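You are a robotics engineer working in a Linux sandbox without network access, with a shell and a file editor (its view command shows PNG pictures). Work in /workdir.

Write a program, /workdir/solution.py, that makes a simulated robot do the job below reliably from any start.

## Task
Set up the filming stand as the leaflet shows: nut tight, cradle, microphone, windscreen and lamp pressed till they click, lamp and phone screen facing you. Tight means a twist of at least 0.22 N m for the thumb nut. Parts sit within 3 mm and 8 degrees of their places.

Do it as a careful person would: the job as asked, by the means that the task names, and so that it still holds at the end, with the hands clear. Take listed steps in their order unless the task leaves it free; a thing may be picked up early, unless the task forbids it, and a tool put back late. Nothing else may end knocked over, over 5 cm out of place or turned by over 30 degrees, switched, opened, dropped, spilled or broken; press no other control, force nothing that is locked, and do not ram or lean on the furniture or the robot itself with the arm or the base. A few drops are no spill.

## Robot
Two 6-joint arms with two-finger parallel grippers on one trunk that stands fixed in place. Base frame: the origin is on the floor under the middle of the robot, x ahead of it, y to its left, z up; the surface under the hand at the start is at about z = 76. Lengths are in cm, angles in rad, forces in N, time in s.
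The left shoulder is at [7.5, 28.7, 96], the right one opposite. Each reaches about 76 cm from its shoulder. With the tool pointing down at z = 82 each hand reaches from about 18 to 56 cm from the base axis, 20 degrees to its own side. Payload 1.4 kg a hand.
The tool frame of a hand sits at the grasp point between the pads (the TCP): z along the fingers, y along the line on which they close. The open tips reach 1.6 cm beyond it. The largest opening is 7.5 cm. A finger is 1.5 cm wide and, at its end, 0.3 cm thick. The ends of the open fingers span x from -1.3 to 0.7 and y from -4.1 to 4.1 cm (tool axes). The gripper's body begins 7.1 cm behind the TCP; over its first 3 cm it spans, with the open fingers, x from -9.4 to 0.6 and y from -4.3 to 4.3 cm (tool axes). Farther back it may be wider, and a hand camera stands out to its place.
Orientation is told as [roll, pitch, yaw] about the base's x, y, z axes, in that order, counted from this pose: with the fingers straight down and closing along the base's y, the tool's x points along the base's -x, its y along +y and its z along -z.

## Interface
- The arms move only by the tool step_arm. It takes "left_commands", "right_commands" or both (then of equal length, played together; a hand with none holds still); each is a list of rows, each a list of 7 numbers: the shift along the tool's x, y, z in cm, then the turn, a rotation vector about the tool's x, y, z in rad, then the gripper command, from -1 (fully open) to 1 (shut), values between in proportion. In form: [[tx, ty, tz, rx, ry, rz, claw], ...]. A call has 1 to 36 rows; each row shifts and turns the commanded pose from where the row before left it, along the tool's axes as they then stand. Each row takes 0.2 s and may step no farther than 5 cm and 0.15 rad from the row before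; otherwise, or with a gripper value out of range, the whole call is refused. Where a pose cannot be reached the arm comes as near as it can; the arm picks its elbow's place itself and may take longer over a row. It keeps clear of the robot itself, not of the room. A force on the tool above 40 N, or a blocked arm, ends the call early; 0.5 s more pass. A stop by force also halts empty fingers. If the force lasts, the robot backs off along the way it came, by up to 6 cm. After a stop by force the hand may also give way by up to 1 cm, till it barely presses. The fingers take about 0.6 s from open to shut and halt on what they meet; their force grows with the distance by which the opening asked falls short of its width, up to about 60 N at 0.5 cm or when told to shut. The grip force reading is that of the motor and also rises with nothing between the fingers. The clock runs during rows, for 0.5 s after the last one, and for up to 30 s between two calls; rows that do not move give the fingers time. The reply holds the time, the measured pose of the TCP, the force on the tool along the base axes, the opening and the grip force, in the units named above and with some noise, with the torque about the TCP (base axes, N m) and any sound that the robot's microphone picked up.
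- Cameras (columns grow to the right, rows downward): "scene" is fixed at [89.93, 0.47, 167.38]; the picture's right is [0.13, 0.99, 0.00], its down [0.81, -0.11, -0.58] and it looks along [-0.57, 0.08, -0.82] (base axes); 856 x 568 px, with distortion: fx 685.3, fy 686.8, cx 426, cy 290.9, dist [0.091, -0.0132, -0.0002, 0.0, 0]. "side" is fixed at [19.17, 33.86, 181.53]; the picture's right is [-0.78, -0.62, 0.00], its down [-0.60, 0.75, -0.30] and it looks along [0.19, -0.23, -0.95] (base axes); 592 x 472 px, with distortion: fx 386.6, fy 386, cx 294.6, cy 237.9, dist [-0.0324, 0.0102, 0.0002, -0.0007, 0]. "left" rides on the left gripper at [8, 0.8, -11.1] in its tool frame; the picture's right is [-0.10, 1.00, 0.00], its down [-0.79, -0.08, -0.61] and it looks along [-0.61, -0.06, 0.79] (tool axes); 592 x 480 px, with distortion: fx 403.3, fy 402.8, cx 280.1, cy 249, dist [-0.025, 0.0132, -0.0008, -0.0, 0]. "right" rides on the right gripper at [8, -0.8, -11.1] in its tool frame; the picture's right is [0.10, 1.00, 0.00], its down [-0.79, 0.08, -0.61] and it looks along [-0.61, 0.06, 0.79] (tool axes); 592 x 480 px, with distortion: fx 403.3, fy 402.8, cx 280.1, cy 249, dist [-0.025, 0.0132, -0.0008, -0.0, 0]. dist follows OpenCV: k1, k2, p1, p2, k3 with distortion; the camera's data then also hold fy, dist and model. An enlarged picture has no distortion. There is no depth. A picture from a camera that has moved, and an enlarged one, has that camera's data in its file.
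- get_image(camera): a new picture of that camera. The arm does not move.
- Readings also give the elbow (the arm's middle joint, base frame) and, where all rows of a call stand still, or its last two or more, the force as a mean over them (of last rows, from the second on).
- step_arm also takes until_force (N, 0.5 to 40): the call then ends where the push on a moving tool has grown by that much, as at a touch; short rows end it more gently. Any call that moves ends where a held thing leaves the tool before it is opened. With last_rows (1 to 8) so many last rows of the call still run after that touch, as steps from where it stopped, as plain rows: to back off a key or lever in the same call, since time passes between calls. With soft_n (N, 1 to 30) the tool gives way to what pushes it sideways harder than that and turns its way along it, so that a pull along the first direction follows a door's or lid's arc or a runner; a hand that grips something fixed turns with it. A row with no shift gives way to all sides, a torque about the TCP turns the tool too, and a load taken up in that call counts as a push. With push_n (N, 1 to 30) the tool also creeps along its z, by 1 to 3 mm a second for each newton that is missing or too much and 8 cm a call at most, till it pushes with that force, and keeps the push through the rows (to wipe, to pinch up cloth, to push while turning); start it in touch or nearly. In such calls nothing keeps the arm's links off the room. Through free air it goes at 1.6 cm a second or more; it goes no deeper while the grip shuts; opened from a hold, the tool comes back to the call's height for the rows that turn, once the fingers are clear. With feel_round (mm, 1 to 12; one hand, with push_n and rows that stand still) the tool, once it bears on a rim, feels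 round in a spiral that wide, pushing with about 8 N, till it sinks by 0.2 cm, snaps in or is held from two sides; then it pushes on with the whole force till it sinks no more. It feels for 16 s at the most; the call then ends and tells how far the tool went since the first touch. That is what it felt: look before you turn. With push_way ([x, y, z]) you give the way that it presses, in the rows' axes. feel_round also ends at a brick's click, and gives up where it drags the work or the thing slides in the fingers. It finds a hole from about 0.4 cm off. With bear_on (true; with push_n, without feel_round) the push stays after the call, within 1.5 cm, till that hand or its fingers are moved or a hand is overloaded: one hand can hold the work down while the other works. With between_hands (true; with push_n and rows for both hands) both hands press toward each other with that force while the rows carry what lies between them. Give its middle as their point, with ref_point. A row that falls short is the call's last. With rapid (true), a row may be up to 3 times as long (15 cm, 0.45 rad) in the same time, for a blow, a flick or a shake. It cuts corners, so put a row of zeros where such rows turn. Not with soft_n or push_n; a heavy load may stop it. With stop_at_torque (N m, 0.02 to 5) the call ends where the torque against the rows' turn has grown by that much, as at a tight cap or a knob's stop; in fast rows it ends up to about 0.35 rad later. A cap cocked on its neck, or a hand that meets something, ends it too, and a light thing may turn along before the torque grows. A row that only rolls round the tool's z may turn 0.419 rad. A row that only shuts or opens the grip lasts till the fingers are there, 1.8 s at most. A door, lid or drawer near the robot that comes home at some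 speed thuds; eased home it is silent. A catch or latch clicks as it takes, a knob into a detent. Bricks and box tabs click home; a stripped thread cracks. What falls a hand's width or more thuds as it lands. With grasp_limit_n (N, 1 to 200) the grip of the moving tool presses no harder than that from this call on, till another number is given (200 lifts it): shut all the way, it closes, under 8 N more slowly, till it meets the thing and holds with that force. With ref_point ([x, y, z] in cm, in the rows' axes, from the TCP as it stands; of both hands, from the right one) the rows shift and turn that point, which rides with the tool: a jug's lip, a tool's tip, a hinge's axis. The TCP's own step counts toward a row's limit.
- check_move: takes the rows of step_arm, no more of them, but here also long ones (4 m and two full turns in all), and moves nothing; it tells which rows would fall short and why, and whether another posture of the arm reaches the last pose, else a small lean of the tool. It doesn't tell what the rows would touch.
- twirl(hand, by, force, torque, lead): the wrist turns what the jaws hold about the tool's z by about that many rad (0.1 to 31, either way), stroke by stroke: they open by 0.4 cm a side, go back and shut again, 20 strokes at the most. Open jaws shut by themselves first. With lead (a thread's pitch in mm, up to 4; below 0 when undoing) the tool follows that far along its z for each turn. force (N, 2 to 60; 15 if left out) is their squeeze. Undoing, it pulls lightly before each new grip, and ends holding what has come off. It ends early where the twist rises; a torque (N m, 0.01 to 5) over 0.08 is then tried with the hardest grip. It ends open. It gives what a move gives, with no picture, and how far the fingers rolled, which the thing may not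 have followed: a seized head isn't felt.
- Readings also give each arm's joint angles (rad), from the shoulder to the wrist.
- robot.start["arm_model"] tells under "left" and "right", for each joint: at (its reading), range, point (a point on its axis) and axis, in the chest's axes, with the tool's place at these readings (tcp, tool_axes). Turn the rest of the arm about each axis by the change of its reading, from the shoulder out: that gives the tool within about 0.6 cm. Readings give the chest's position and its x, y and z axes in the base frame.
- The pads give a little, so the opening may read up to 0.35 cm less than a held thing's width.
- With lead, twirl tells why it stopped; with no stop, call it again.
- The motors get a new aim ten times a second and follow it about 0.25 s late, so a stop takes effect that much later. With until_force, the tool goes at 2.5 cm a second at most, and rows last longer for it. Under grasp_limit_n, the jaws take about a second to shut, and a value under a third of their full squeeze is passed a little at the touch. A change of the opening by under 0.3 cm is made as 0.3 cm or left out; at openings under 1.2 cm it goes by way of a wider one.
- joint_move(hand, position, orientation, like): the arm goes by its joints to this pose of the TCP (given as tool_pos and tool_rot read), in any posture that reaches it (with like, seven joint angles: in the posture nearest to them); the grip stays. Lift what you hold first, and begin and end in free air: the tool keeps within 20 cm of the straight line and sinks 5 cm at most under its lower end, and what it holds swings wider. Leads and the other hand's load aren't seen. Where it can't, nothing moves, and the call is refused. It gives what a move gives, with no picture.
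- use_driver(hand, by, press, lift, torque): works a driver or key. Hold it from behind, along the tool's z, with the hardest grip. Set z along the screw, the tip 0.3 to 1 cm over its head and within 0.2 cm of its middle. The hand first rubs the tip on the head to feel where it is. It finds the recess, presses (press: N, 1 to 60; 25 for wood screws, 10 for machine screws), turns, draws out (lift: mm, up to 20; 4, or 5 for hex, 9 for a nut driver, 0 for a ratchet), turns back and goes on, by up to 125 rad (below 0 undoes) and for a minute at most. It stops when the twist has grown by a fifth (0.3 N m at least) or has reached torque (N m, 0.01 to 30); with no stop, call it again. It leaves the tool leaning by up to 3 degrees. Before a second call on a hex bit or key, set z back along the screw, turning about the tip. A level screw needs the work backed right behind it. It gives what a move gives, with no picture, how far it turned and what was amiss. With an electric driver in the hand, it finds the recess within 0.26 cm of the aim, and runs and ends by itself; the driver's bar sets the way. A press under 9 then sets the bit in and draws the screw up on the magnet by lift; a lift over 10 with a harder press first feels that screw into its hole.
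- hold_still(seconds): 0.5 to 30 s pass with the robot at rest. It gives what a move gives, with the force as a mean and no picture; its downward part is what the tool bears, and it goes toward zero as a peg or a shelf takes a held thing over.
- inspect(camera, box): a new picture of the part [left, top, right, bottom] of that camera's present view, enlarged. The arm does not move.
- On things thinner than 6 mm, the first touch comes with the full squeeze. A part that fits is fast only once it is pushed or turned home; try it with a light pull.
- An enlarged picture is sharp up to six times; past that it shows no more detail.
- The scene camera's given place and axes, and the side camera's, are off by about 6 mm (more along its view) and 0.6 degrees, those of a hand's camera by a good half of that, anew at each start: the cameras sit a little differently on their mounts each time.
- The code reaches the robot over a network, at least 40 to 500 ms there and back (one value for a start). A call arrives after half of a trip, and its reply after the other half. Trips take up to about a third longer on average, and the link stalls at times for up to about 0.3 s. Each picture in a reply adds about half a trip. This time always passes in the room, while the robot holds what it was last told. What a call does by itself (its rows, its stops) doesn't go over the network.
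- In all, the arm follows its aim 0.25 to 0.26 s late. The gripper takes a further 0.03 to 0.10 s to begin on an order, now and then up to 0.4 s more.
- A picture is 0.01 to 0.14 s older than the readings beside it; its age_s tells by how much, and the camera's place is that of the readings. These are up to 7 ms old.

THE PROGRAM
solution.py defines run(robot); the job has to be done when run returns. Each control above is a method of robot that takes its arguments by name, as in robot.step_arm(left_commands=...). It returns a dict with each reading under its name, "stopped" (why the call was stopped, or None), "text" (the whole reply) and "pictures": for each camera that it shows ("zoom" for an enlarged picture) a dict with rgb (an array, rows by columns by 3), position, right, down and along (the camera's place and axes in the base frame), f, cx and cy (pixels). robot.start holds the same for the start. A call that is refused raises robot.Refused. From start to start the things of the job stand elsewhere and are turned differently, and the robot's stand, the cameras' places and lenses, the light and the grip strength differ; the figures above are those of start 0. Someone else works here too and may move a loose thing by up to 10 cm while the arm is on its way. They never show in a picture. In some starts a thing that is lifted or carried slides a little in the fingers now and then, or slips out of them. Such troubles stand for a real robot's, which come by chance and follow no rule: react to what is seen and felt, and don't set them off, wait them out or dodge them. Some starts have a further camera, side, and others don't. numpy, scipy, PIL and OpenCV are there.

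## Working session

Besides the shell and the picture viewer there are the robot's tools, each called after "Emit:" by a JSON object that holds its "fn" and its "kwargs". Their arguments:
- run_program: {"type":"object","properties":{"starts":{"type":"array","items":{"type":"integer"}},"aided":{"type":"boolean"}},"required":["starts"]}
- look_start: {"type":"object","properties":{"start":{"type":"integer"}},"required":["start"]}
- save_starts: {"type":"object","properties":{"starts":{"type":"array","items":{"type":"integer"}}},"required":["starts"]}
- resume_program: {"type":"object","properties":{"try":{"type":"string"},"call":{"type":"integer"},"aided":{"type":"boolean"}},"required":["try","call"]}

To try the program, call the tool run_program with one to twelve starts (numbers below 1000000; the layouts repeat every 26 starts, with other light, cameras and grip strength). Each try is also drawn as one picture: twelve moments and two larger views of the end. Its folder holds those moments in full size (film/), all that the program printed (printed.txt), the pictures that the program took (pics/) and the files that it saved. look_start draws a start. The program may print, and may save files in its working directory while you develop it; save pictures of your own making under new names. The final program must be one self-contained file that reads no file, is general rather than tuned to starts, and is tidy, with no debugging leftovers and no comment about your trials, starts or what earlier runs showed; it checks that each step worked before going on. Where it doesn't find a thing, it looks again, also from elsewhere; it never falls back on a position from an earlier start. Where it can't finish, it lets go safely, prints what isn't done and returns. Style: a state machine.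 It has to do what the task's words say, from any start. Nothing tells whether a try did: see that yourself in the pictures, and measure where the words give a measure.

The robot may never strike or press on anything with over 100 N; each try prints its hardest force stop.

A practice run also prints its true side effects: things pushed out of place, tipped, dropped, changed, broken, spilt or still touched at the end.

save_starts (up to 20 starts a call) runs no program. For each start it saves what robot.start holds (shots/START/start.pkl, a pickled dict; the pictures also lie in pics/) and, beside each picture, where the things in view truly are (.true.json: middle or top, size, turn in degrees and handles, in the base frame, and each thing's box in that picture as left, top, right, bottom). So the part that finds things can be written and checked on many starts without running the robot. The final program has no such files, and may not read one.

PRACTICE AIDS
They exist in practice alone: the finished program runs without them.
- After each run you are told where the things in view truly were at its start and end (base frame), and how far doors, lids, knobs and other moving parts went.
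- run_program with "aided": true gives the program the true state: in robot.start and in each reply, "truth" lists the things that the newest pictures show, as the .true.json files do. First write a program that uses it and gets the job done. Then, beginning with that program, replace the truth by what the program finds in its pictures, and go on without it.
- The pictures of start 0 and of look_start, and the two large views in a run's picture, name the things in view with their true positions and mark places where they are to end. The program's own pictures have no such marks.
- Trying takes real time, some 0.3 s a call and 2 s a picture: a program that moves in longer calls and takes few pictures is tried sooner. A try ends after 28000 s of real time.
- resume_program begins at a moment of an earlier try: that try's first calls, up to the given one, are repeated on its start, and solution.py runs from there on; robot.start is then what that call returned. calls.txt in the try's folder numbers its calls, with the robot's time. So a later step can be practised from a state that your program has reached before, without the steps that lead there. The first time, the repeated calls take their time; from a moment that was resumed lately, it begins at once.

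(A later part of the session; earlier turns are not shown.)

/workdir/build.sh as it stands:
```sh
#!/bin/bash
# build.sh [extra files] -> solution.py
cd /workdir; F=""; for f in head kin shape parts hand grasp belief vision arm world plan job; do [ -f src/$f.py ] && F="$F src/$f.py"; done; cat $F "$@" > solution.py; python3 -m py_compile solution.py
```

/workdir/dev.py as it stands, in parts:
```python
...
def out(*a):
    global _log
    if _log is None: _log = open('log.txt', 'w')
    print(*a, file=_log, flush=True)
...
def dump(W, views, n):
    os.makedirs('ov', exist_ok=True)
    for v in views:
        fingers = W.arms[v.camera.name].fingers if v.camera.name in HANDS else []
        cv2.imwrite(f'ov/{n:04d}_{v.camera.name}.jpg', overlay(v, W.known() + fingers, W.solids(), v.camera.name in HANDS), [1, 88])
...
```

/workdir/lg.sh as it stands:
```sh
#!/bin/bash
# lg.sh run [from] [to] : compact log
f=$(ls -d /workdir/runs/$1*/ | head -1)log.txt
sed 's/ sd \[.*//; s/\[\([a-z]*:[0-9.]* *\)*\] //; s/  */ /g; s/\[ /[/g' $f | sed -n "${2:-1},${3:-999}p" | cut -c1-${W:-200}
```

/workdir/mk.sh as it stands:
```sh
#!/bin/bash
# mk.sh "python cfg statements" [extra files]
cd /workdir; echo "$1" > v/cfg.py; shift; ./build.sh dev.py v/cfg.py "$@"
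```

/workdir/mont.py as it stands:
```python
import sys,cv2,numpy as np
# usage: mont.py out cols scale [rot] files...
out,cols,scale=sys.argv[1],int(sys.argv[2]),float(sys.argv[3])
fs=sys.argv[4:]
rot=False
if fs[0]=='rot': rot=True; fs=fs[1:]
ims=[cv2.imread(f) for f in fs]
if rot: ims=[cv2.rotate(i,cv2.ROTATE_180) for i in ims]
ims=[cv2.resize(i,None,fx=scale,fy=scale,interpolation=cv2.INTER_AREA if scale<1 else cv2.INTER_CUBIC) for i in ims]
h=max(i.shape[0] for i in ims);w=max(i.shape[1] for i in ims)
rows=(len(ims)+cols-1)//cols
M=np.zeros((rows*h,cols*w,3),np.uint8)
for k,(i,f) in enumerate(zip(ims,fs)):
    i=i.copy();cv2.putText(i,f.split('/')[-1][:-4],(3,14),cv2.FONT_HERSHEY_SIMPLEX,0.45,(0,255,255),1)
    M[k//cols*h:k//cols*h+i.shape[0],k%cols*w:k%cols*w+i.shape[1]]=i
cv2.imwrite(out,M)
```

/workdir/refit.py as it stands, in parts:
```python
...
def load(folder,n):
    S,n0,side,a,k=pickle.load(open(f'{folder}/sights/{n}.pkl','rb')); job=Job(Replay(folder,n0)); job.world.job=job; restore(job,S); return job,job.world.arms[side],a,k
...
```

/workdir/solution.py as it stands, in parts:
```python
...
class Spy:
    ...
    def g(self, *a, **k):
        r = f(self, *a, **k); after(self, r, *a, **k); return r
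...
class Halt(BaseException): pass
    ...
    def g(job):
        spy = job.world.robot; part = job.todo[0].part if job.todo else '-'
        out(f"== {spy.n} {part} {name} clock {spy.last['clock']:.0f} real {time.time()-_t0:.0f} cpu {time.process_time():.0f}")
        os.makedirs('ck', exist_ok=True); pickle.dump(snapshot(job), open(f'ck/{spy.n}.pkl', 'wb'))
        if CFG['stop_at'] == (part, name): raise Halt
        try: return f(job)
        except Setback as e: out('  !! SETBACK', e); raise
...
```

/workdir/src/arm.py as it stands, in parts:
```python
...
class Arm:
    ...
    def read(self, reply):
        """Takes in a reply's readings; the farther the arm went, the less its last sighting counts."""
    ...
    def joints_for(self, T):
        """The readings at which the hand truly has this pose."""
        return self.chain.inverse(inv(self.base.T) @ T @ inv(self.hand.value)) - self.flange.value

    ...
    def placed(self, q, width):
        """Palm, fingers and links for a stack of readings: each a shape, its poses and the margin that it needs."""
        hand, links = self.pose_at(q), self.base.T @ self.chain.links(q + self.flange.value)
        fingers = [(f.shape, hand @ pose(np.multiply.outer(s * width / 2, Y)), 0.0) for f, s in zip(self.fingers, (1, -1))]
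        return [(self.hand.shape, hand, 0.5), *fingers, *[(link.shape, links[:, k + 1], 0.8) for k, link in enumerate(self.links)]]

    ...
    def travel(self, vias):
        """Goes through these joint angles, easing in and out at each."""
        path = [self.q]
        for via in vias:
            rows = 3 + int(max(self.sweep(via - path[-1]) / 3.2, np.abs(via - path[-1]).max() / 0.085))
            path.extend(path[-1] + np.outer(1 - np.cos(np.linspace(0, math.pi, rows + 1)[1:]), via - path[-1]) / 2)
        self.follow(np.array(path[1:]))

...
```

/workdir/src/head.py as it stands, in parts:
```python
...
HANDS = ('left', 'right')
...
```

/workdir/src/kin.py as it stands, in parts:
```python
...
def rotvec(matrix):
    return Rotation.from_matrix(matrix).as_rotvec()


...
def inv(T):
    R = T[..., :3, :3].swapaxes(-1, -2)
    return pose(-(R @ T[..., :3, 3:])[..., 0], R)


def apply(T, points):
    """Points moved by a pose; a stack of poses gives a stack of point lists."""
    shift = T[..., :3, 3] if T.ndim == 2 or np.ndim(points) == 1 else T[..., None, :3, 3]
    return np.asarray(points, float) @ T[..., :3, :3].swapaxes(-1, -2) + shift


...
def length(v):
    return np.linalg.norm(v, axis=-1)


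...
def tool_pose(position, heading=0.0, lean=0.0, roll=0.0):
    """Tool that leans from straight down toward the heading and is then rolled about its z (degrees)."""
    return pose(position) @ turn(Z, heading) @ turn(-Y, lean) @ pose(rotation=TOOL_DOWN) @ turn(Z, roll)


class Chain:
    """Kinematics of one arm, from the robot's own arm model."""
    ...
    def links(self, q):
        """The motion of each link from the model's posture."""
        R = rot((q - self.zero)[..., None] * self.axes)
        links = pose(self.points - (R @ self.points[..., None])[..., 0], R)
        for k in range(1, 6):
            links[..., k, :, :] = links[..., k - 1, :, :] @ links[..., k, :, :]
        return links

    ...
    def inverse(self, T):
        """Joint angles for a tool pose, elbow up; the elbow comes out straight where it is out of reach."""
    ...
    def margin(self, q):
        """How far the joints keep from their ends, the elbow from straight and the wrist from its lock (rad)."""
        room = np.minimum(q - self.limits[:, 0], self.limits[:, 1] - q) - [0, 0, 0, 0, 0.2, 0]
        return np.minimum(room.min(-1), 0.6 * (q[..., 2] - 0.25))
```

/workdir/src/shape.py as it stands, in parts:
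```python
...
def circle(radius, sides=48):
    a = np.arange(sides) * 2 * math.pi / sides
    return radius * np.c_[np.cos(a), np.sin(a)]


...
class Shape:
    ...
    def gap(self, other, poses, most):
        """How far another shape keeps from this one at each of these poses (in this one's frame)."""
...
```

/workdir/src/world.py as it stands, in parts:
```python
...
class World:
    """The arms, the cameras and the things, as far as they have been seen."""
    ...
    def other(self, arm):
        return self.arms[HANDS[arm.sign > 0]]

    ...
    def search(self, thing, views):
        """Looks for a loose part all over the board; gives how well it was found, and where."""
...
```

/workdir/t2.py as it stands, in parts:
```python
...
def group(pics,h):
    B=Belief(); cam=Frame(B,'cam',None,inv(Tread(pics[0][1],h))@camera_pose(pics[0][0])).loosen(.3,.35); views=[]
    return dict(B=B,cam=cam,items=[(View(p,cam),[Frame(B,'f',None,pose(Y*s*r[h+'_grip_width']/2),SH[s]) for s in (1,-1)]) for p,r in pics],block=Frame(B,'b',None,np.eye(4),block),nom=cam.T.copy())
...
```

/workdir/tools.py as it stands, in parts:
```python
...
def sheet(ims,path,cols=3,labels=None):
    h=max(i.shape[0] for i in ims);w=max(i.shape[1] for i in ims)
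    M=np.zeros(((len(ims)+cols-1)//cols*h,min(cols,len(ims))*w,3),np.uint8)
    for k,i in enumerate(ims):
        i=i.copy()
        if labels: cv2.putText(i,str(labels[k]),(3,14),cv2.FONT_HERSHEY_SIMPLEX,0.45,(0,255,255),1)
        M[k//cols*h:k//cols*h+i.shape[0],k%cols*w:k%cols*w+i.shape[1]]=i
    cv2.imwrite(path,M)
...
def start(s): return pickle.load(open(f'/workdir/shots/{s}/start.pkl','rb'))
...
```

View /workdir/v/m.png

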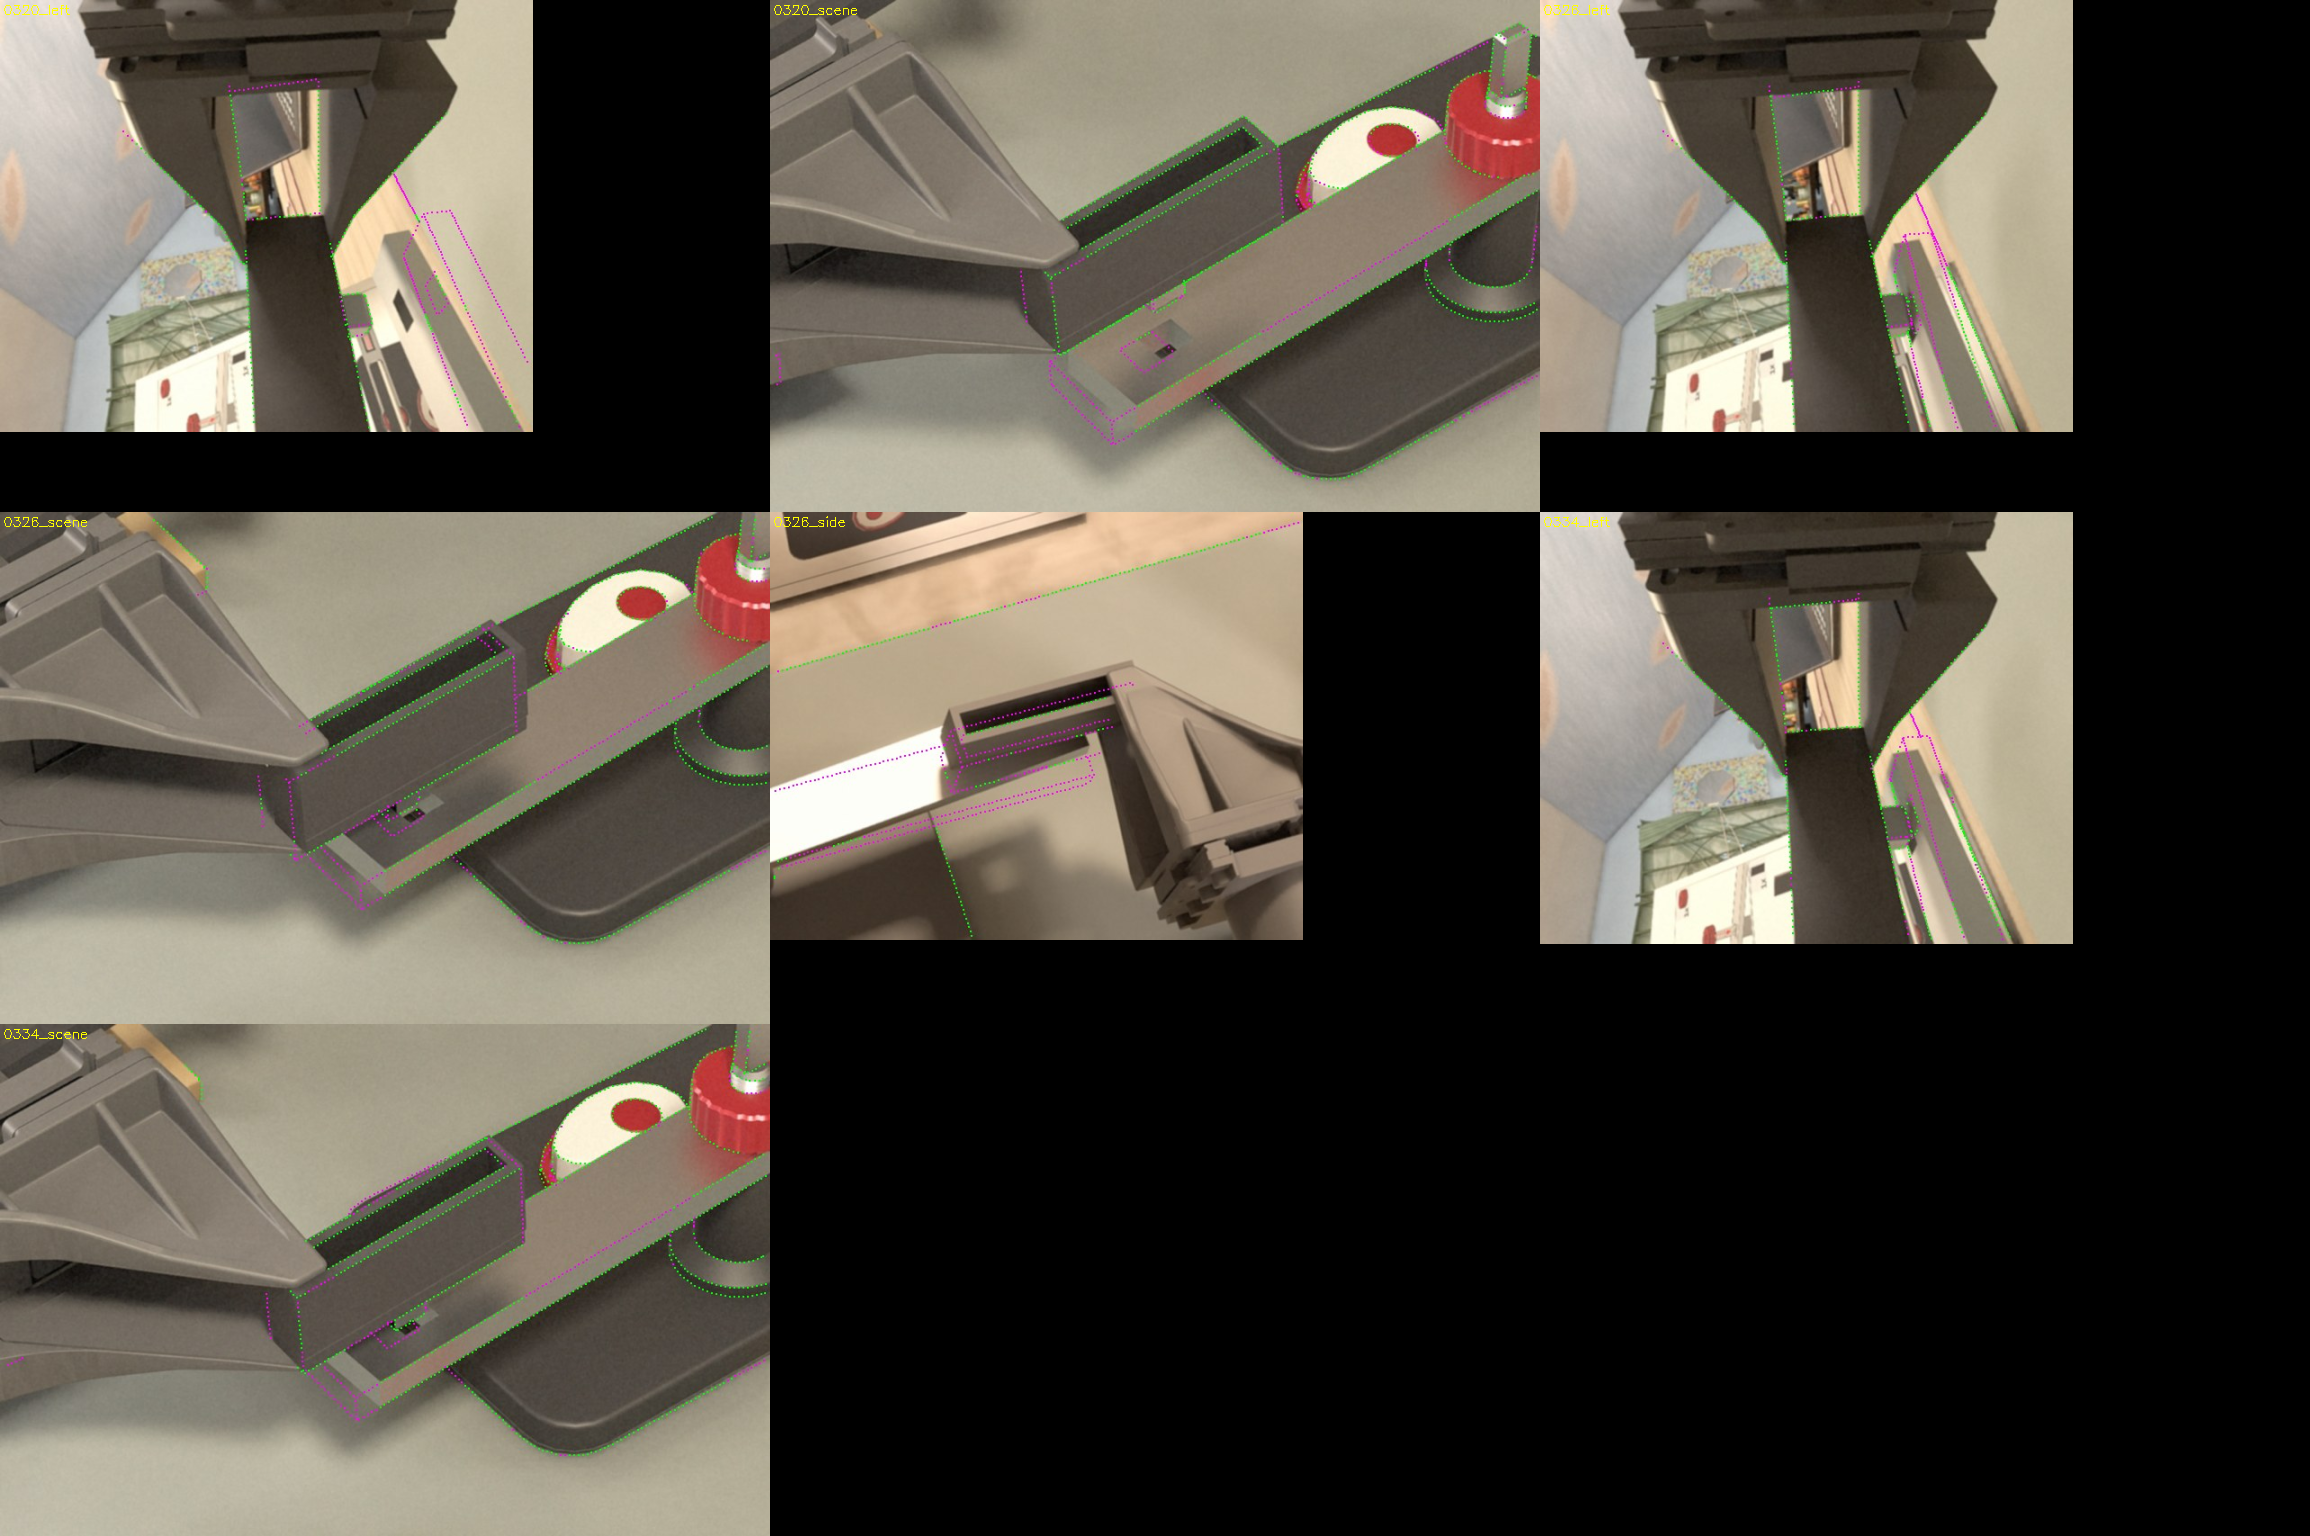

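```bash
cd /workdir && cat > exp.py <<'E'
def experiment(job, spy):
    W = job.world; rng = np.random.default_rng(1); data = []
    for side in HANDS:
        arm = W.arms[side]; other = W.other(arm)
        for a in (arm, other):
            a.travel([a.joints_for(tool_pose([22, 40 * a.sign, 104], -10 * a.sign, 15))])
        arm.travel([arm.joints_for(tool_pose([30, 8 * arm.sign, 100], -25 * arm.sign, 20))])
        for call in range(170 if side == 'left' else 90):
            def sample(near=None):
                while True:
                    p = rng.uniform([16, -28, 78, -110, -30, -100], [40, 28, 104, 60, 90, 100]) if near is None else near + rng.normal(0, 1, 6) * [3.5, 5, 3.5, 8, 7, 8]
                    T = tool_pose([p[0], p[1] * arm.sign, p[2]], p[3] * arm.sign, p[4], p[5]); q = arm.chain.inverse(T)
                    w = apply(T, [-4.4, 0, -15])
                    if arm.chain.margin(q) > 0.08 and 78 < p[2] < 106 and 8 < w[0] < 24 and p[1] > -30: return p, T
            ps = [sample()]
            for _ in range(29): ps.append(sample(ps[-1][0]))
            aims = np.array([T for p, T in ps]); steps = inv(np.array([arm.aim, *aims[:-1]])) @ aims
            rows = np.c_[steps[:, :3, 3], rotvec(steps[:, :3, :3]), -np.ones(len(steps))]
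            try: r = spy.r.check_move(**{side + '_commands': rows.tolist()}); data.append((side, aims, r['text']))
            except spy.Refused as e: out('refused', e)
        pickle.dump(data, open('body.pkl', 'wb'))
E
./mk.sh "pass" exp.py
```

```text
(no output)
```

Emit:
{"fn": "run_program", "kwargs": {"starts": [5]}}

```text
start 5: the program ran to its end; ended at 85 s after 266 calls; force stops 0; side effects: none; picture: runs/028_start5/film.png
truly, at the start (base frame, cm): shutter remote middle [45.3, -23.3, 77.5], turned 42.0 degrees; cross bar middle [25.0, 14.0, 78.4], turned -90.0 degrees; pink phone middle [44.5, -17.0, 84.2], turned 0.0 degrees; thumb nut middle [22.9, -19.4, 77.6], turned -106.0 degrees; phone cradle middle [39.8, -9.1, 77.7], turned 60.0 degrees; microphone middle [37.5, 31.6, 77.9], turned 27.0 degrees; foam windscreen middle [33.1, 40.3, 78.9], turned 150.0 degrees; small ring lamp middle [44.0, 45.0, 87.6], turned -90.0 degrees; filming stand work board middle [37.0, 15.0, 78.0], turned -90.0 degrees; filming stand foot middle [42.0, 15.0, 82.6], turned -90.0 degrees; leaflet middle [67.0, 15.0, 89.3], turned -90.0 degrees
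truly, at the end (base frame, cm): shutter remote middle [45.3, -23.3, 77.5], turned 42.0 degrees; cross bar middle [25.0, 14.0, 78.4], turned -90.0 degrees; pink phone middle [44.5, -17.0, 84.2], turned 0.0 degrees; thumb nut middle [22.9, -19.4, 77.6], turned -106.0 degrees; phone cradle middle [39.8, -9.1, 77.7], turned 60.0 degrees; microphone middle [37.5, 31.6, 77.9], turned 27.0 degrees; foam windscreen middle [33.1, 40.3, 78.9], turned 150.0 degrees; small ring lamp middle [44.0, 45.0, 87.6], turned -90.0 degrees; filming stand work board middle [37.0, 15.0, 78.0], turned -90.0 degrees; filming stand foot middle [42.0, 15.0, 82.6], turned -90.0 degrees
```

```bash
cd /workdir && cat runs/028_start5/log.txt | cut -c1-200 | sort | uniq -c | head; python3 - <<'E'
import pickle,re,collections
D=pickle.load(open('/workdir/runs/028_start5/body.pkl','rb')); print(len(D))
for d in D[:3]: print(d[2][:900]); print('--')
print(collections.Counter(re.sub(r'[\d.]+','#',m) for d in D for m in re.findall(r'row \d+: ([^;)]*)',d[2])).most_common(12))
E
```

```text
      1 == 6 end clock 66 real 199 cpu 5 mem 92
260
left hand would fall short: row 14, 15, 16, 17, 18, 19, 20, 21, 22, 23, 24, 25, 26, 27, 28, 29, 30 (row 14: the arm would meet the robot's body; short by 4.0 cm and 0.122 rad; no clear posture reaches the last pose from here)
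--
left hand would fall short: row 4, 5, 6, 7, 8, 9, 10, 11, 12, 13, 14, 15, 16, 17, 18, 19, 20, 21, 22, 23, 24, 25, 28, 29 (row 4: the arm would meet the robot's body; short by 2.4 cm and 0.087 rad; another posture of the arm reaches the last pose)
--
every row is in reach
--
[("the arm would meet the robot's body", 216), ('the arm would meet the other arm', 12)]
```

```bash
cd /workdir && cat > t12.py <<'E'
exec(open('tools.py').read())
import re
from scipy.optimize import minimize
D=pickle.load(open('/workdir/runs/028_start5/body.pkl','rb')); S=pickle.load(open('/workdir/runs/028_start5/start.pkl','rb'))
print(S['chest position'])
ch={h:Chain(S['arm_model'][h],np.array(S['chest position'])) for h in HANDS}
T,Lk,y,w=[],[],[],[]
for side,aims,text in D:
    if 'other arm' in text: continue
    m=re.match(r'.*short: row ([\d, ]+)',text); bad=[int(v)-1 for v in m.group(1).split(',')] if m else []
    for k,A in enumerate(aims):
        first=not bad or k<=bad[0]
        if k in bad and not first: continue
        q=ch[side].inverse(A); L=ch[side].links(q); c=ch[side]
        pts=np.array([apply(L[2],c.points[2]),apply(L[2],c.points[3]),apply(L[3],c.wrist)])
        T.append(A); Lk.append(pts); y.append(k in bad); w.append(side=='left')
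T,Lk,y,w=map(np.array,(T,Lk,y,w)); print(len(y),y.sum())
print('wrist in tool',apply(inv(T[0]),Lk[0,2]), apply(inv(T[0]),Lk[0,1]))
names=['wrist','pitch','motor','rail','cam','tcp','fore']
P=np.stack([Lk[:,2],Lk[:,1],apply(T,[-4.4,0,-12]),apply(T,[-8,0,-8.5]),apply(T,[8,0,-12]),apply(T,[-2,0,-3]),(Lk[:,0]+Lk[:,1])/2],1)
def gaps(p):
    xp,zp,x0,zb=p[:4]; r=p[4:11]; r2=p[11:18]
    d=np.stack([P[...,0]-xp,np.maximum(P[...,2]-zp,zb-P[...,2])],-1); box=length(np.maximum(d,0))+np.minimum(d.max(-1),0)-r
    pole=np.hypot(P[...,0]-x0,P[...,1])-r2
    return np.c_[box,pole]
def loss(p,s): g=gaps(p).min(1); return np.logaddexp(0,np.where(y,g,-g)/s).sum()+0.01*((p-p0)**2).sum()
p0=np.array([11,91,0,80,4,4,4,3,2,2,4,8,8,8,6,5,5,8.]); p=p0
for s in (1,0.5,0.3): p=minimize(loss,p,args=(s,),method='Powell').x
G=gaps(p); g=G.min(1); print(p,'miss',(y&(g>0)).sum(),'false',(~y&(g<0)).sum())
print('blame',np.bincount(G[y].argmin(1),minlength=14)); print(np.sort(g[y])[-25:]); print(np.sort(g[~y])[:25])
pickle.dump((T,Lk,y,w),open('v/body.pkl','wb'))
E
python3 t12.py
```

```text
[-0.01, 0.02, 96.01]
4419 216
wrist in tool [ -4.4    0.   -16.64] [ -3.39   0.16 -23.96]
[13.9  84.49 -2.56 84.36  5.48  6.25  6.39  7.66  3.81  7.17  4.    7.42  7.46  8.    5.25  2.12  5.    7.33] miss 78 false 67
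blame [  3   2   8  26  55 120   0   0   0   0   0   2   0   0]
[ 3.7   4.29  4.42  4.92  5.03  5.23  5.63  5.64  5.75  5.84  6.29  6.3   6.82  6.88  7.16  7.22  7.44  7.58  7.72  7.8   8.29  8.56  9.33 11.6  11.92]
[-6.76 -6.37 -4.49 -3.88 -2.9  -2.56 -2.35 -2.23 -1.92 -1.84 -1.41 -1.27 -1.13 -1.02 -1.01 -1.   -0.96 -0.9  -0.83 -0.81 -0.81 -0.77 -0.74 -0.7  -0.69]
```

```bash
cd /workdir && cat > t13.py <<'E'
exec(open('tools.py').read())
T,Lk,y,w=pickle.load(open('v/body.pkl','rb')); S=pickle.load(open('/workdir/runs/028_start5/start.pkl','rb'))
ch={h:Chain(S['arm_model'][h],np.array(S['chest position'])) for h in HANDS}
q=np.array([ch['left' if l else 'right'].inverse(A) for A,l in zip(T,w)]); sg=np.where(w,1,-1)
def plot(a,b,name,m=None):
    m=np.ones(len(a),bool) if m is None else m
    im=np.full((430,430,3),255,np.uint8); lo=np.array([a[m].min(),b[m].min()]); sp=np.array([np.ptp(a[m]),np.ptp(b[m])])
    for lab,col in ((0,(200,160,120)),(1,(0,0,255))):
        for u,v in ((np.c_[a,b][m&(y==lab)]-lo)/sp*400+15): cv2.circle(im,(int(u),int(430-v)),2,col,-1)
    cv2.putText(im,f'{name} {lo.round(1)} {(lo+sp).round(1)}',(3,12),0,0.42,(0,0,0),1); return im
mo=apply(T,[-4.4,0,-10]); ra=apply(T,[-8,0,-8]); W=Lk[:,2]; P=Lk[:,1]
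ims=[plot(W[:,0],W[:,2],'wrist xz'),plot(W[:,0],W[:,1]*sg,'wrist xy'),plot(P[:,0],P[:,1]*sg,'pitch xy'),plot(mo[:,0],mo[:,2],'motor xz'),plot(ra[:,0],ra[:,2],'rail xz'),plot(q[:,3],q[:,4]*sg,'q3 q4'),plot(q[:,0]*sg,q[:,1],'q0 q1'),plot(q[:,2],q[:,3],'q2 q3')]
sheet(ims,'v/m.png',4)
E
python3 t13.py
```

```text
(no output)
```

View /workdir/v/m.png

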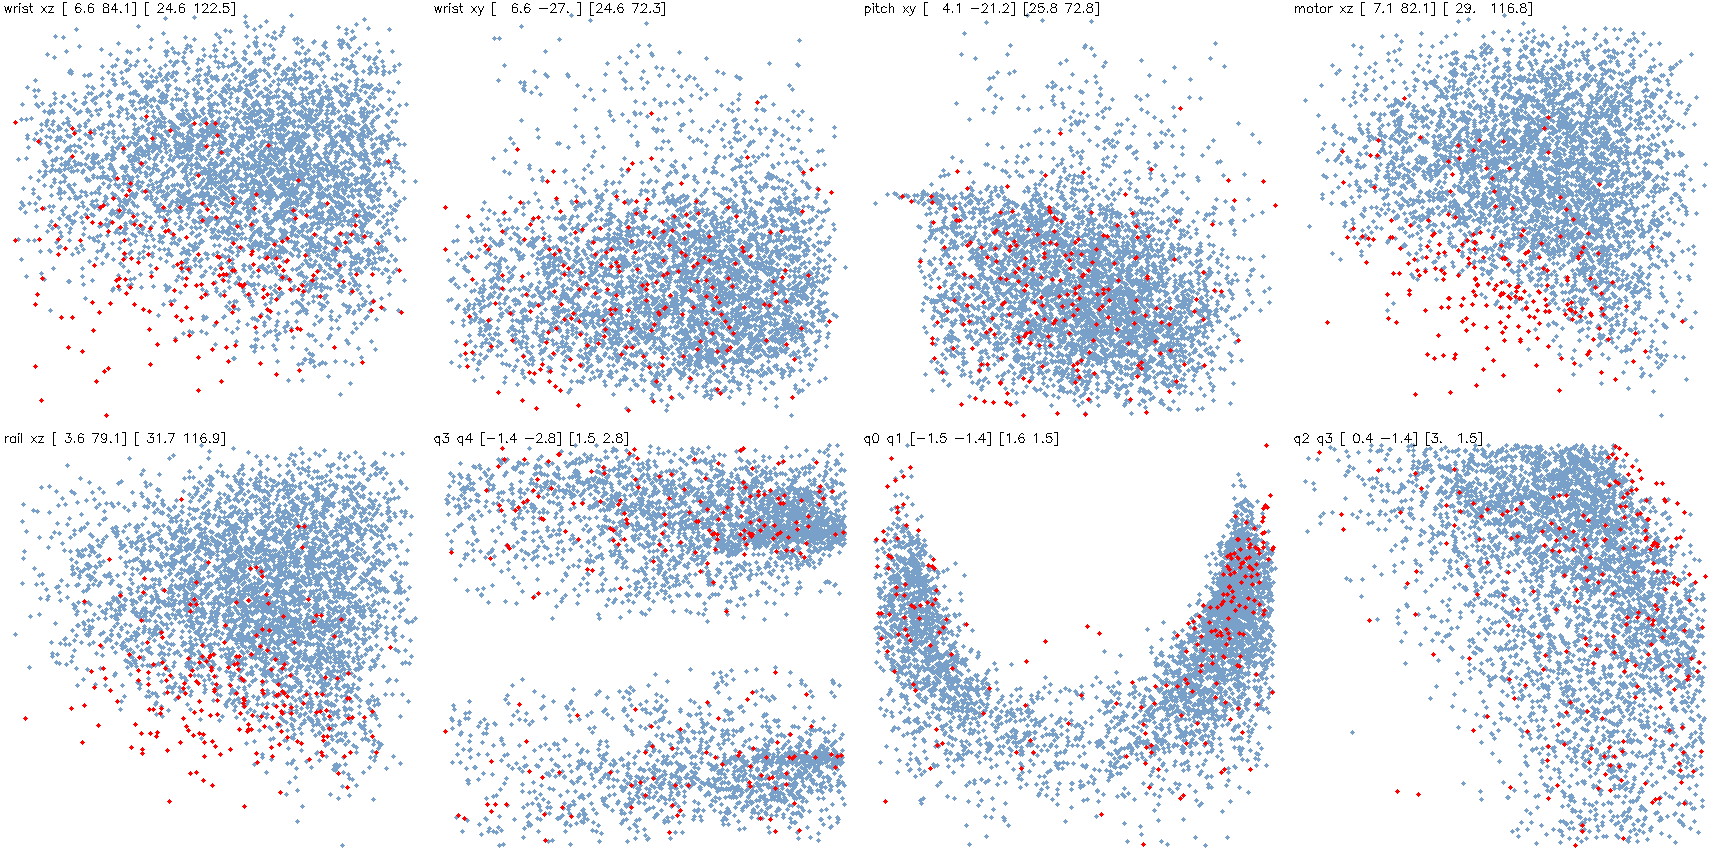

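```bash
cd /workdir && cat > t12.py <<'E'
exec(open('tools.py').read())
import re
from scipy.optimize import minimize
D=pickle.load(open('/workdir/runs/028_start5/body.pkl','rb')); S=pickle.load(open('/workdir/runs/028_start5/start.pkl','rb'))
class R: start=S
W=World(R); res=[]
for side in HANDS:
    arm=W.arms[side]; T=[];y=[];sh=[]
    for s,aims,text in D:
        if 'other arm' in text or s!=side: continue
        m=re.match(r'.*short: row ([\d, ]+)',text); bad=[int(v)-1 for v in m.group(1).split(',')] if m else []
        for k,A in enumerate(aims):
            first=not bad or k<=bad[0]
            if k in bad and (not first or k==0): continue
            T.append(A); y.append(k in bad); sh.append(float(re.search(r'short by ([\d.]+)',text).group(1)) if k in bad else 0)
    T=np.array(T); q=arm.chain.inverse(T); B=arm.placed(q,7.5)
    pts=[apply(P,s.cloud[ConvexHull(s.cloud).vertices]) for s,P,m in B]
    own=np.minimum.reduce([B[3][0].gap(B[k][0],inv(B[3][1])@B[k][1],12) for k in (0,1,2,5)])
    res.append((T,np.array(y),np.array(sh),own,q,[p*[1,arm.sign,1] for p in pts]))
T,y,sh,own,q=[np.concatenate([r[i] for r in res]) for i in range(5)]
n=[min(r[5][i].shape[1] for r in res) for i in range(6)]
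pts=[np.concatenate([r[5][i][:,:n[i]] for r in res]) for i in range(6)]
hand=np.concatenate(pts[:3],1)[:,::2]; arm=np.concatenate(pts[4:],1)[:,::2]
def box(P,xp,zp,zb):
    d=np.stack([P[...,0]-xp,np.maximum(P[...,2]-zp,zb-P[...,2])],-1); return (length(np.maximum(d,0))+np.minimum(d.max(-1),0)).min(1)
def gaps(p):
    al=np.concatenate([hand,arm],1)
    base=np.hypot(np.hypot(al[...,0]-7.5,al[...,1]-28.7),np.maximum(al[...,2]-p[7],0)).min(1)-p[6]
    return np.c_[box(hand,*p[:3])-p[3],box(arm,*p[:3])-p[3],np.hypot(al[...,0]-p[4],al[...,1]).min(1)-p[5],base,own-p[8]]
def loss(p,s): g=gaps(p).min(1); return np.minimum(np.logaddexp(0,np.where(y,g,-g)/s),8).sum()+0.01*((p-p0)**2).sum()
p0=np.array([12,89,84,2,0,5,6,96,0.]); p=p0
keep=(gaps(p).min(1)<9)|y; hand,arm,own,y,sh,T,q=hand[keep],arm[keep],own[keep],y[keep],sh[keep],T[keep],q[keep]
for s in (1,0.4): p=minimize(loss,p,args=(s,),method='Nelder-Mead',options=dict(maxfev=500,initial_simplex=np.vstack([p,p+np.eye(9)*1.5]))).x
G=gaps(p); g=G.min(1); print(p,len(y),y.sum(),'miss',(y&(g>0)).sum(),'false',(~y&(g<0)).sum())
print('blame',np.bincount(G[y].argmin(1),minlength=5)); print(np.sort(g[y])[-25:]); print(np.sort(g[~y])[:25])
for i in np.flatnonzero(y&(g>0.7))[:14]: print(T[i,:3,3],q[i],G[i],sh[i])
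E
time python3 t12.py
```

```text
[16.   84.9  80.48  0.6  -3.22  1.57  3.12 93.74  0.26] 4128 147 miss 52 false 27
blame [114   3   2   6  22]
[0.55 0.56 0.57 0.61 0.71 0.73 0.84 0.94 0.97 1.   1.09 1.09 1.1  1.23 1.23 1.26 1.28 1.58 1.59 1.73 1.85 1.9  2.3  2.42 3.12]
[-2.42 -2.23 -2.19 -1.99 -1.81 -1.66 -1.41 -1.4  -1.24 -1.11 -0.97 -0.91 -0.84 -0.77 -0.74 -0.4  -0.38 -0.27 -0.2  -0.17 -0.16 -0.14 -0.13 -0.12 -0.09]
[29.38 22.71 86.59] [ 0.63 -0.28  2.65  0.29  2.2   0.6 ] [ 2.3  17.17 23.99  6.61  6.12] 2.9
[20.88 13.06 87.55] [ 1.41 -0.41  2.84  0.11  2.38  0.01] [ 1.59 13.98  9.79  1.75  3.6 ] 0.4
[16.46 29.05 92.98] [ 0.4  -0.79  2.5   1.19  1.67 -0.36] [ 5.05 22.99 25.79  3.41  0.71] 6.0
[29.38  4.55 91.03] [ 0.98 -0.13  2.9  -0.91  1.95  0.21] [ 0.73 12.75 19.29  6.82  4.23] 1.1
[ 25.1  -24.03  90.98] [ 1.28  0.59  1.96 -0.73  1.77  0.07] [ 1.09 12.49 12.36 20.98 11.74] 6.5
[24.85 23.76 89.75] [ 0.55 -0.73  2.71  0.54  1.78 -0.28] [ 6.87 20.11 25.    2.25  1.26] 3.1
[18.56 21.25 95.26] [ 0.59 -0.72  2.4   1.19  1.81  1.36] [ 7.19 25.24 16.06  4.33  1.73] 6.9
[23.92 -1.59 81.58] [ 1.18  0.39  2.07  0.51  1.58 -1.5 ] [ 1.9  10.9  13.94 20.82 11.74] 1.5
[21.79 -3.33 79.25] [ 1.22  0.65  1.73  0.78  1.53 -1.07] [ 1.1   8.45 13.55 21.78 11.74] 7.3
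[ 31.16 -27.53  88.64] [ 1.33  0.91  1.57 -0.52  1.99 -1.62] [ 1.85  7.66 10.47 21.44 11.74] 4.5
[27.16  1.01 86.22] [ 1.32  0.38  2.68 -1.11  2.35 -0.35] [ 0.94  7.9   9.71 11.6   7.72] 8.0
[19.81 -8.15 85.3 ] [1.12 0.01 2.33 0.77 1.99 1.78] [ 1.09 14.47  8.57 13.77 10.38] 0.4
[22.97 18.88 82.27] [ 1.32  1.25  0.49  1.4   1.57 -1.39] [ 2.42 11.16 10.75 19.56 11.74] 1.2
[ 24.22 -12.27  85.67] [ 0.66 -0.3   2.67  0.26  1.19 -0.92] [ 3.12 17.1  19.31 12.32  7.55] 6.7
real	0m22.295s
user	0m22.697s
sys	0m0.142s
```

```bash
cd /workdir && ./lg.sh 027_start5 41 72 | cut -c1-150; python3 mont.py v/m.png 3 0.75 runs/027_start5/ov/0057_* runs/027_start5/ov/0061_* runs/027_start5/ov/006[6-9]_*
```

```text
 64 settle False in 3 err [0. -1. -0.1] 0.6deg margin 0.60
 65 see remote 0.69 v165 inhand [0.9 4.8 0.4]mm [-1.6 0.3 0.1] toseat [-0.2 3.4 4.3]mm [-1.2 0.3 0.4]
 67 settle False in 2 err [-1.1 -0.2 0.4] 0.8deg margin 0.61
 68 push rows 3 F [-2.1 0.5 2.8] M [-0.04 0.01 0.03] w 3.21 off [-0.9 -0.8 0.9]
 69 push rows 20 F [-2.5 0.9 3.3] M [-0.04 -0.02 0.02] w 3.21 off [-1.4 -0.8 0.8]
 70 push rows 2 F [1.1 0.2 -1. ] M [-0.06 0.03 -0.01] w 3.21 off [-1.3 -0.8 1.6]
 71 see remote 0.63 v165 inhand [-0.5 -4.1 -0.4]mm [0.9 -0.1 -0.6] toseat [-0.3 -3.6 0.8]mm [0.5 0.4 -0.5]
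 72 settle True in 1 err [-0.2 -0.2 0.6] 0.8deg margin 0.62
 73 see remote 0.66 v165 inhand [0.2 1.1 -0.1]mm [-1.1 0.3 -0.7] toseat [-1.1 0.3 4.9]mm [-0.4 0.9 -0.5]
 75 settle False in 2 err [-1.4 -0.5 0.1] 1.1deg margin 0.62
 76 push rows 3 F [1. 1.6 4.9] M [-0.02 0.08 -0.06] w 3.21 off [-0.9 -2.5 0.4]
 77 see remote 0.67 v165 inhand [-0.6 -7.2 -1.2]mm [0.6 -1.3 -1.7] toseat [-0.5 -8.8 -0.4]mm [-0.1 -0.6 -1.7]
 80 settle False in 3 err [-0.2 1.1 1.1] 0.4deg margin 0.61
 81 see remote 0.72 v165 inhand [0.4 8.1 1.2]mm [-1.1 1.2 1.9] toseat [0.2 8.9 5.1]mm [-1.5 1.2 1.9]
 83 settle False in 2 err [-1.4 -2.7 0.2] 1.1deg margin 0.62
 84 push rows 2 F [-0.1 0.7 3. ] M [-0.04 0.03 -0.06] w 3.21 off [-0.8 -2.5 1. ]
 85 push rows 20 F [-1.5 0.3 3. ] M [-0.03 0. -0.02] w 3.21 off [-1. -1.9 0.6]
 86 push rows 2 F [2.2 -0.5 0.3] M [-0.04 0.06 0.04] w 3.21 off [0.5 -0.1 1.2]
 87 see remote 0.66 v165 inhand [-0.4 -3. -0.1]mm [0.8 -0.6 -0.1] toseat [-0.3 -3.2 0.9]mm [0.7 -0.2 -0.2]
 !! SETBACK it does not go into its place
== 87 remote recover clock 207 real 1009 cpu 164
 88 grip left 0.0 20 -> 3.21 18.2
== 89 remote plan clock 211 real 1016 cpu 164
 route L3.3[0.1 1.6 2. ] [39.5 16.7 82.1] h-91 l42 > [39.3 16.8 80.2] h-91 l43 cost 2.4
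== 89 remote seat clock 211 real 1016 cpu 164
 92 see remote 0.59 v165 inhand [0.5 3.6 0.6]mm [-0.3 0.3 -0.8] toseat [2.6 4.6 34.1]mm [0.1 0.1 -0.6]
 95 settle True in 3 err [-0.4 0. -0.2] 0.6deg margin 0.64
 96 see remote 0.70 v165 inhand [-0.1 0. -0.2]mm [-0.6 0.1 0.5] toseat [0.6 1.4 6.6]mm [-0.2 -0.3 0.3]
 98 settle True in 2 err [-0.2 -0. -0.4] 0.4deg margin 0.64
 99 push rows 4 F [-0.5 1. 3.7] M [0.02 0.04 0. ] w 3.21 off [-0.1 -0.7 0.5]
 100 see remote 0.70 v165 inhand [-0.1 -1.8 -0.1]mm [1.1 -0.1 -0.7] toseat [0.2 -1.9 1.2]mm [0.9 -0.6 -0.8]
== 100 remote release clock 226 real 1039 cpu 166[ WARN:0@0.015] global loadsave.cpp:275 findDecoder imread_('runs/027_start5/ov/006[6-9]_*'): can't open/read file: check file path/integrity
Traceback (most recent call last):
  File "/workdir/mont.py", line 9, in <module>
    ims=[cv2.resize(i,None,fx=scale,fy=scale,interpolation=cv2.INTER_AREA if scale<1 else cv2.INTER_CUBIC) for i in ims]
         ~~~~~~~~~~^^^^^^^^^^^^^^^^^^^^^^^^^^^^^^^^^^^^^^^^^^^^^^^^^^^^^^^^^^^^^^^^^^^^^^^^^^^^^^^^^^^^^^^
cv2.error: OpenCV(4.12.0) /io/opencv/modules/imgproc/src/resize.cpp:4208: error: (-215:Assertion failed) !ssize.empty() in function 'resize'
```

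View /workdir/v/m.png

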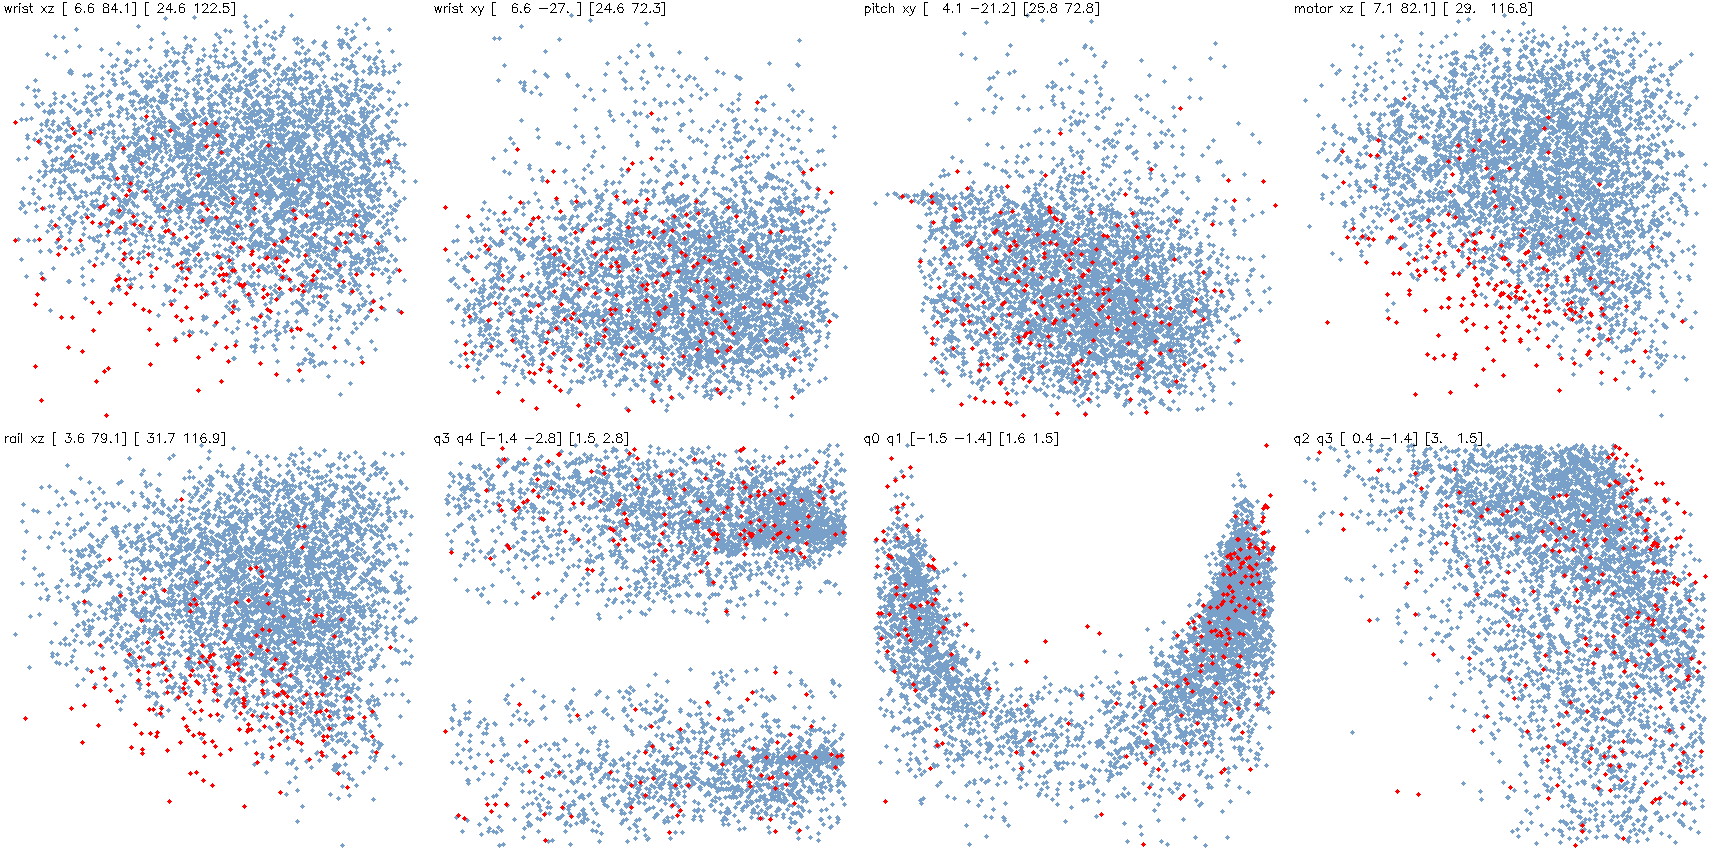

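```bash
cd /workdir && cat > mont.py <<'E'
import sys,cv2,numpy as np,os
out,cols,scale=sys.argv[1],int(sys.argv[2]),float(sys.argv[3]); fs=[f for f in sys.argv[4:] if os.path.exists(f)]
W,H=int(592*scale),int(484*scale); ims=[]
for f in fs:
    i=cv2.imread(f); k=min(W/i.shape[1],H/i.shape[0]); i=cv2.resize(i,None,fx=k,fy=k,interpolation=cv2.INTER_AREA if k<1 else cv2.INTER_CUBIC)[:H,:W]
    cv2.putText(i,os.path.basename(f)[:-4],(3,14),0,0.5,(0,255,255),1); ims.append(i)
M=np.zeros((-(-len(ims)//cols)*H,min(cols,len(ims))*W,3),np.uint8)
for k,i in enumerate(ims): M[k//cols*H:k//cols*H+i.shape[0],k%cols*W:k%cols*W+i.shape[1]]=i
cv2.imwrite(out,M)
E
python3 mont.py v/m.png 3 0.85 runs/027_start5/ov/0057_* runs/027_start5/ov/0061_* runs/027_start5/ov/0065_* runs/027_start5/ov/0077_* runs/027_start5/ov/0100_*
```

```text
(no output)
```

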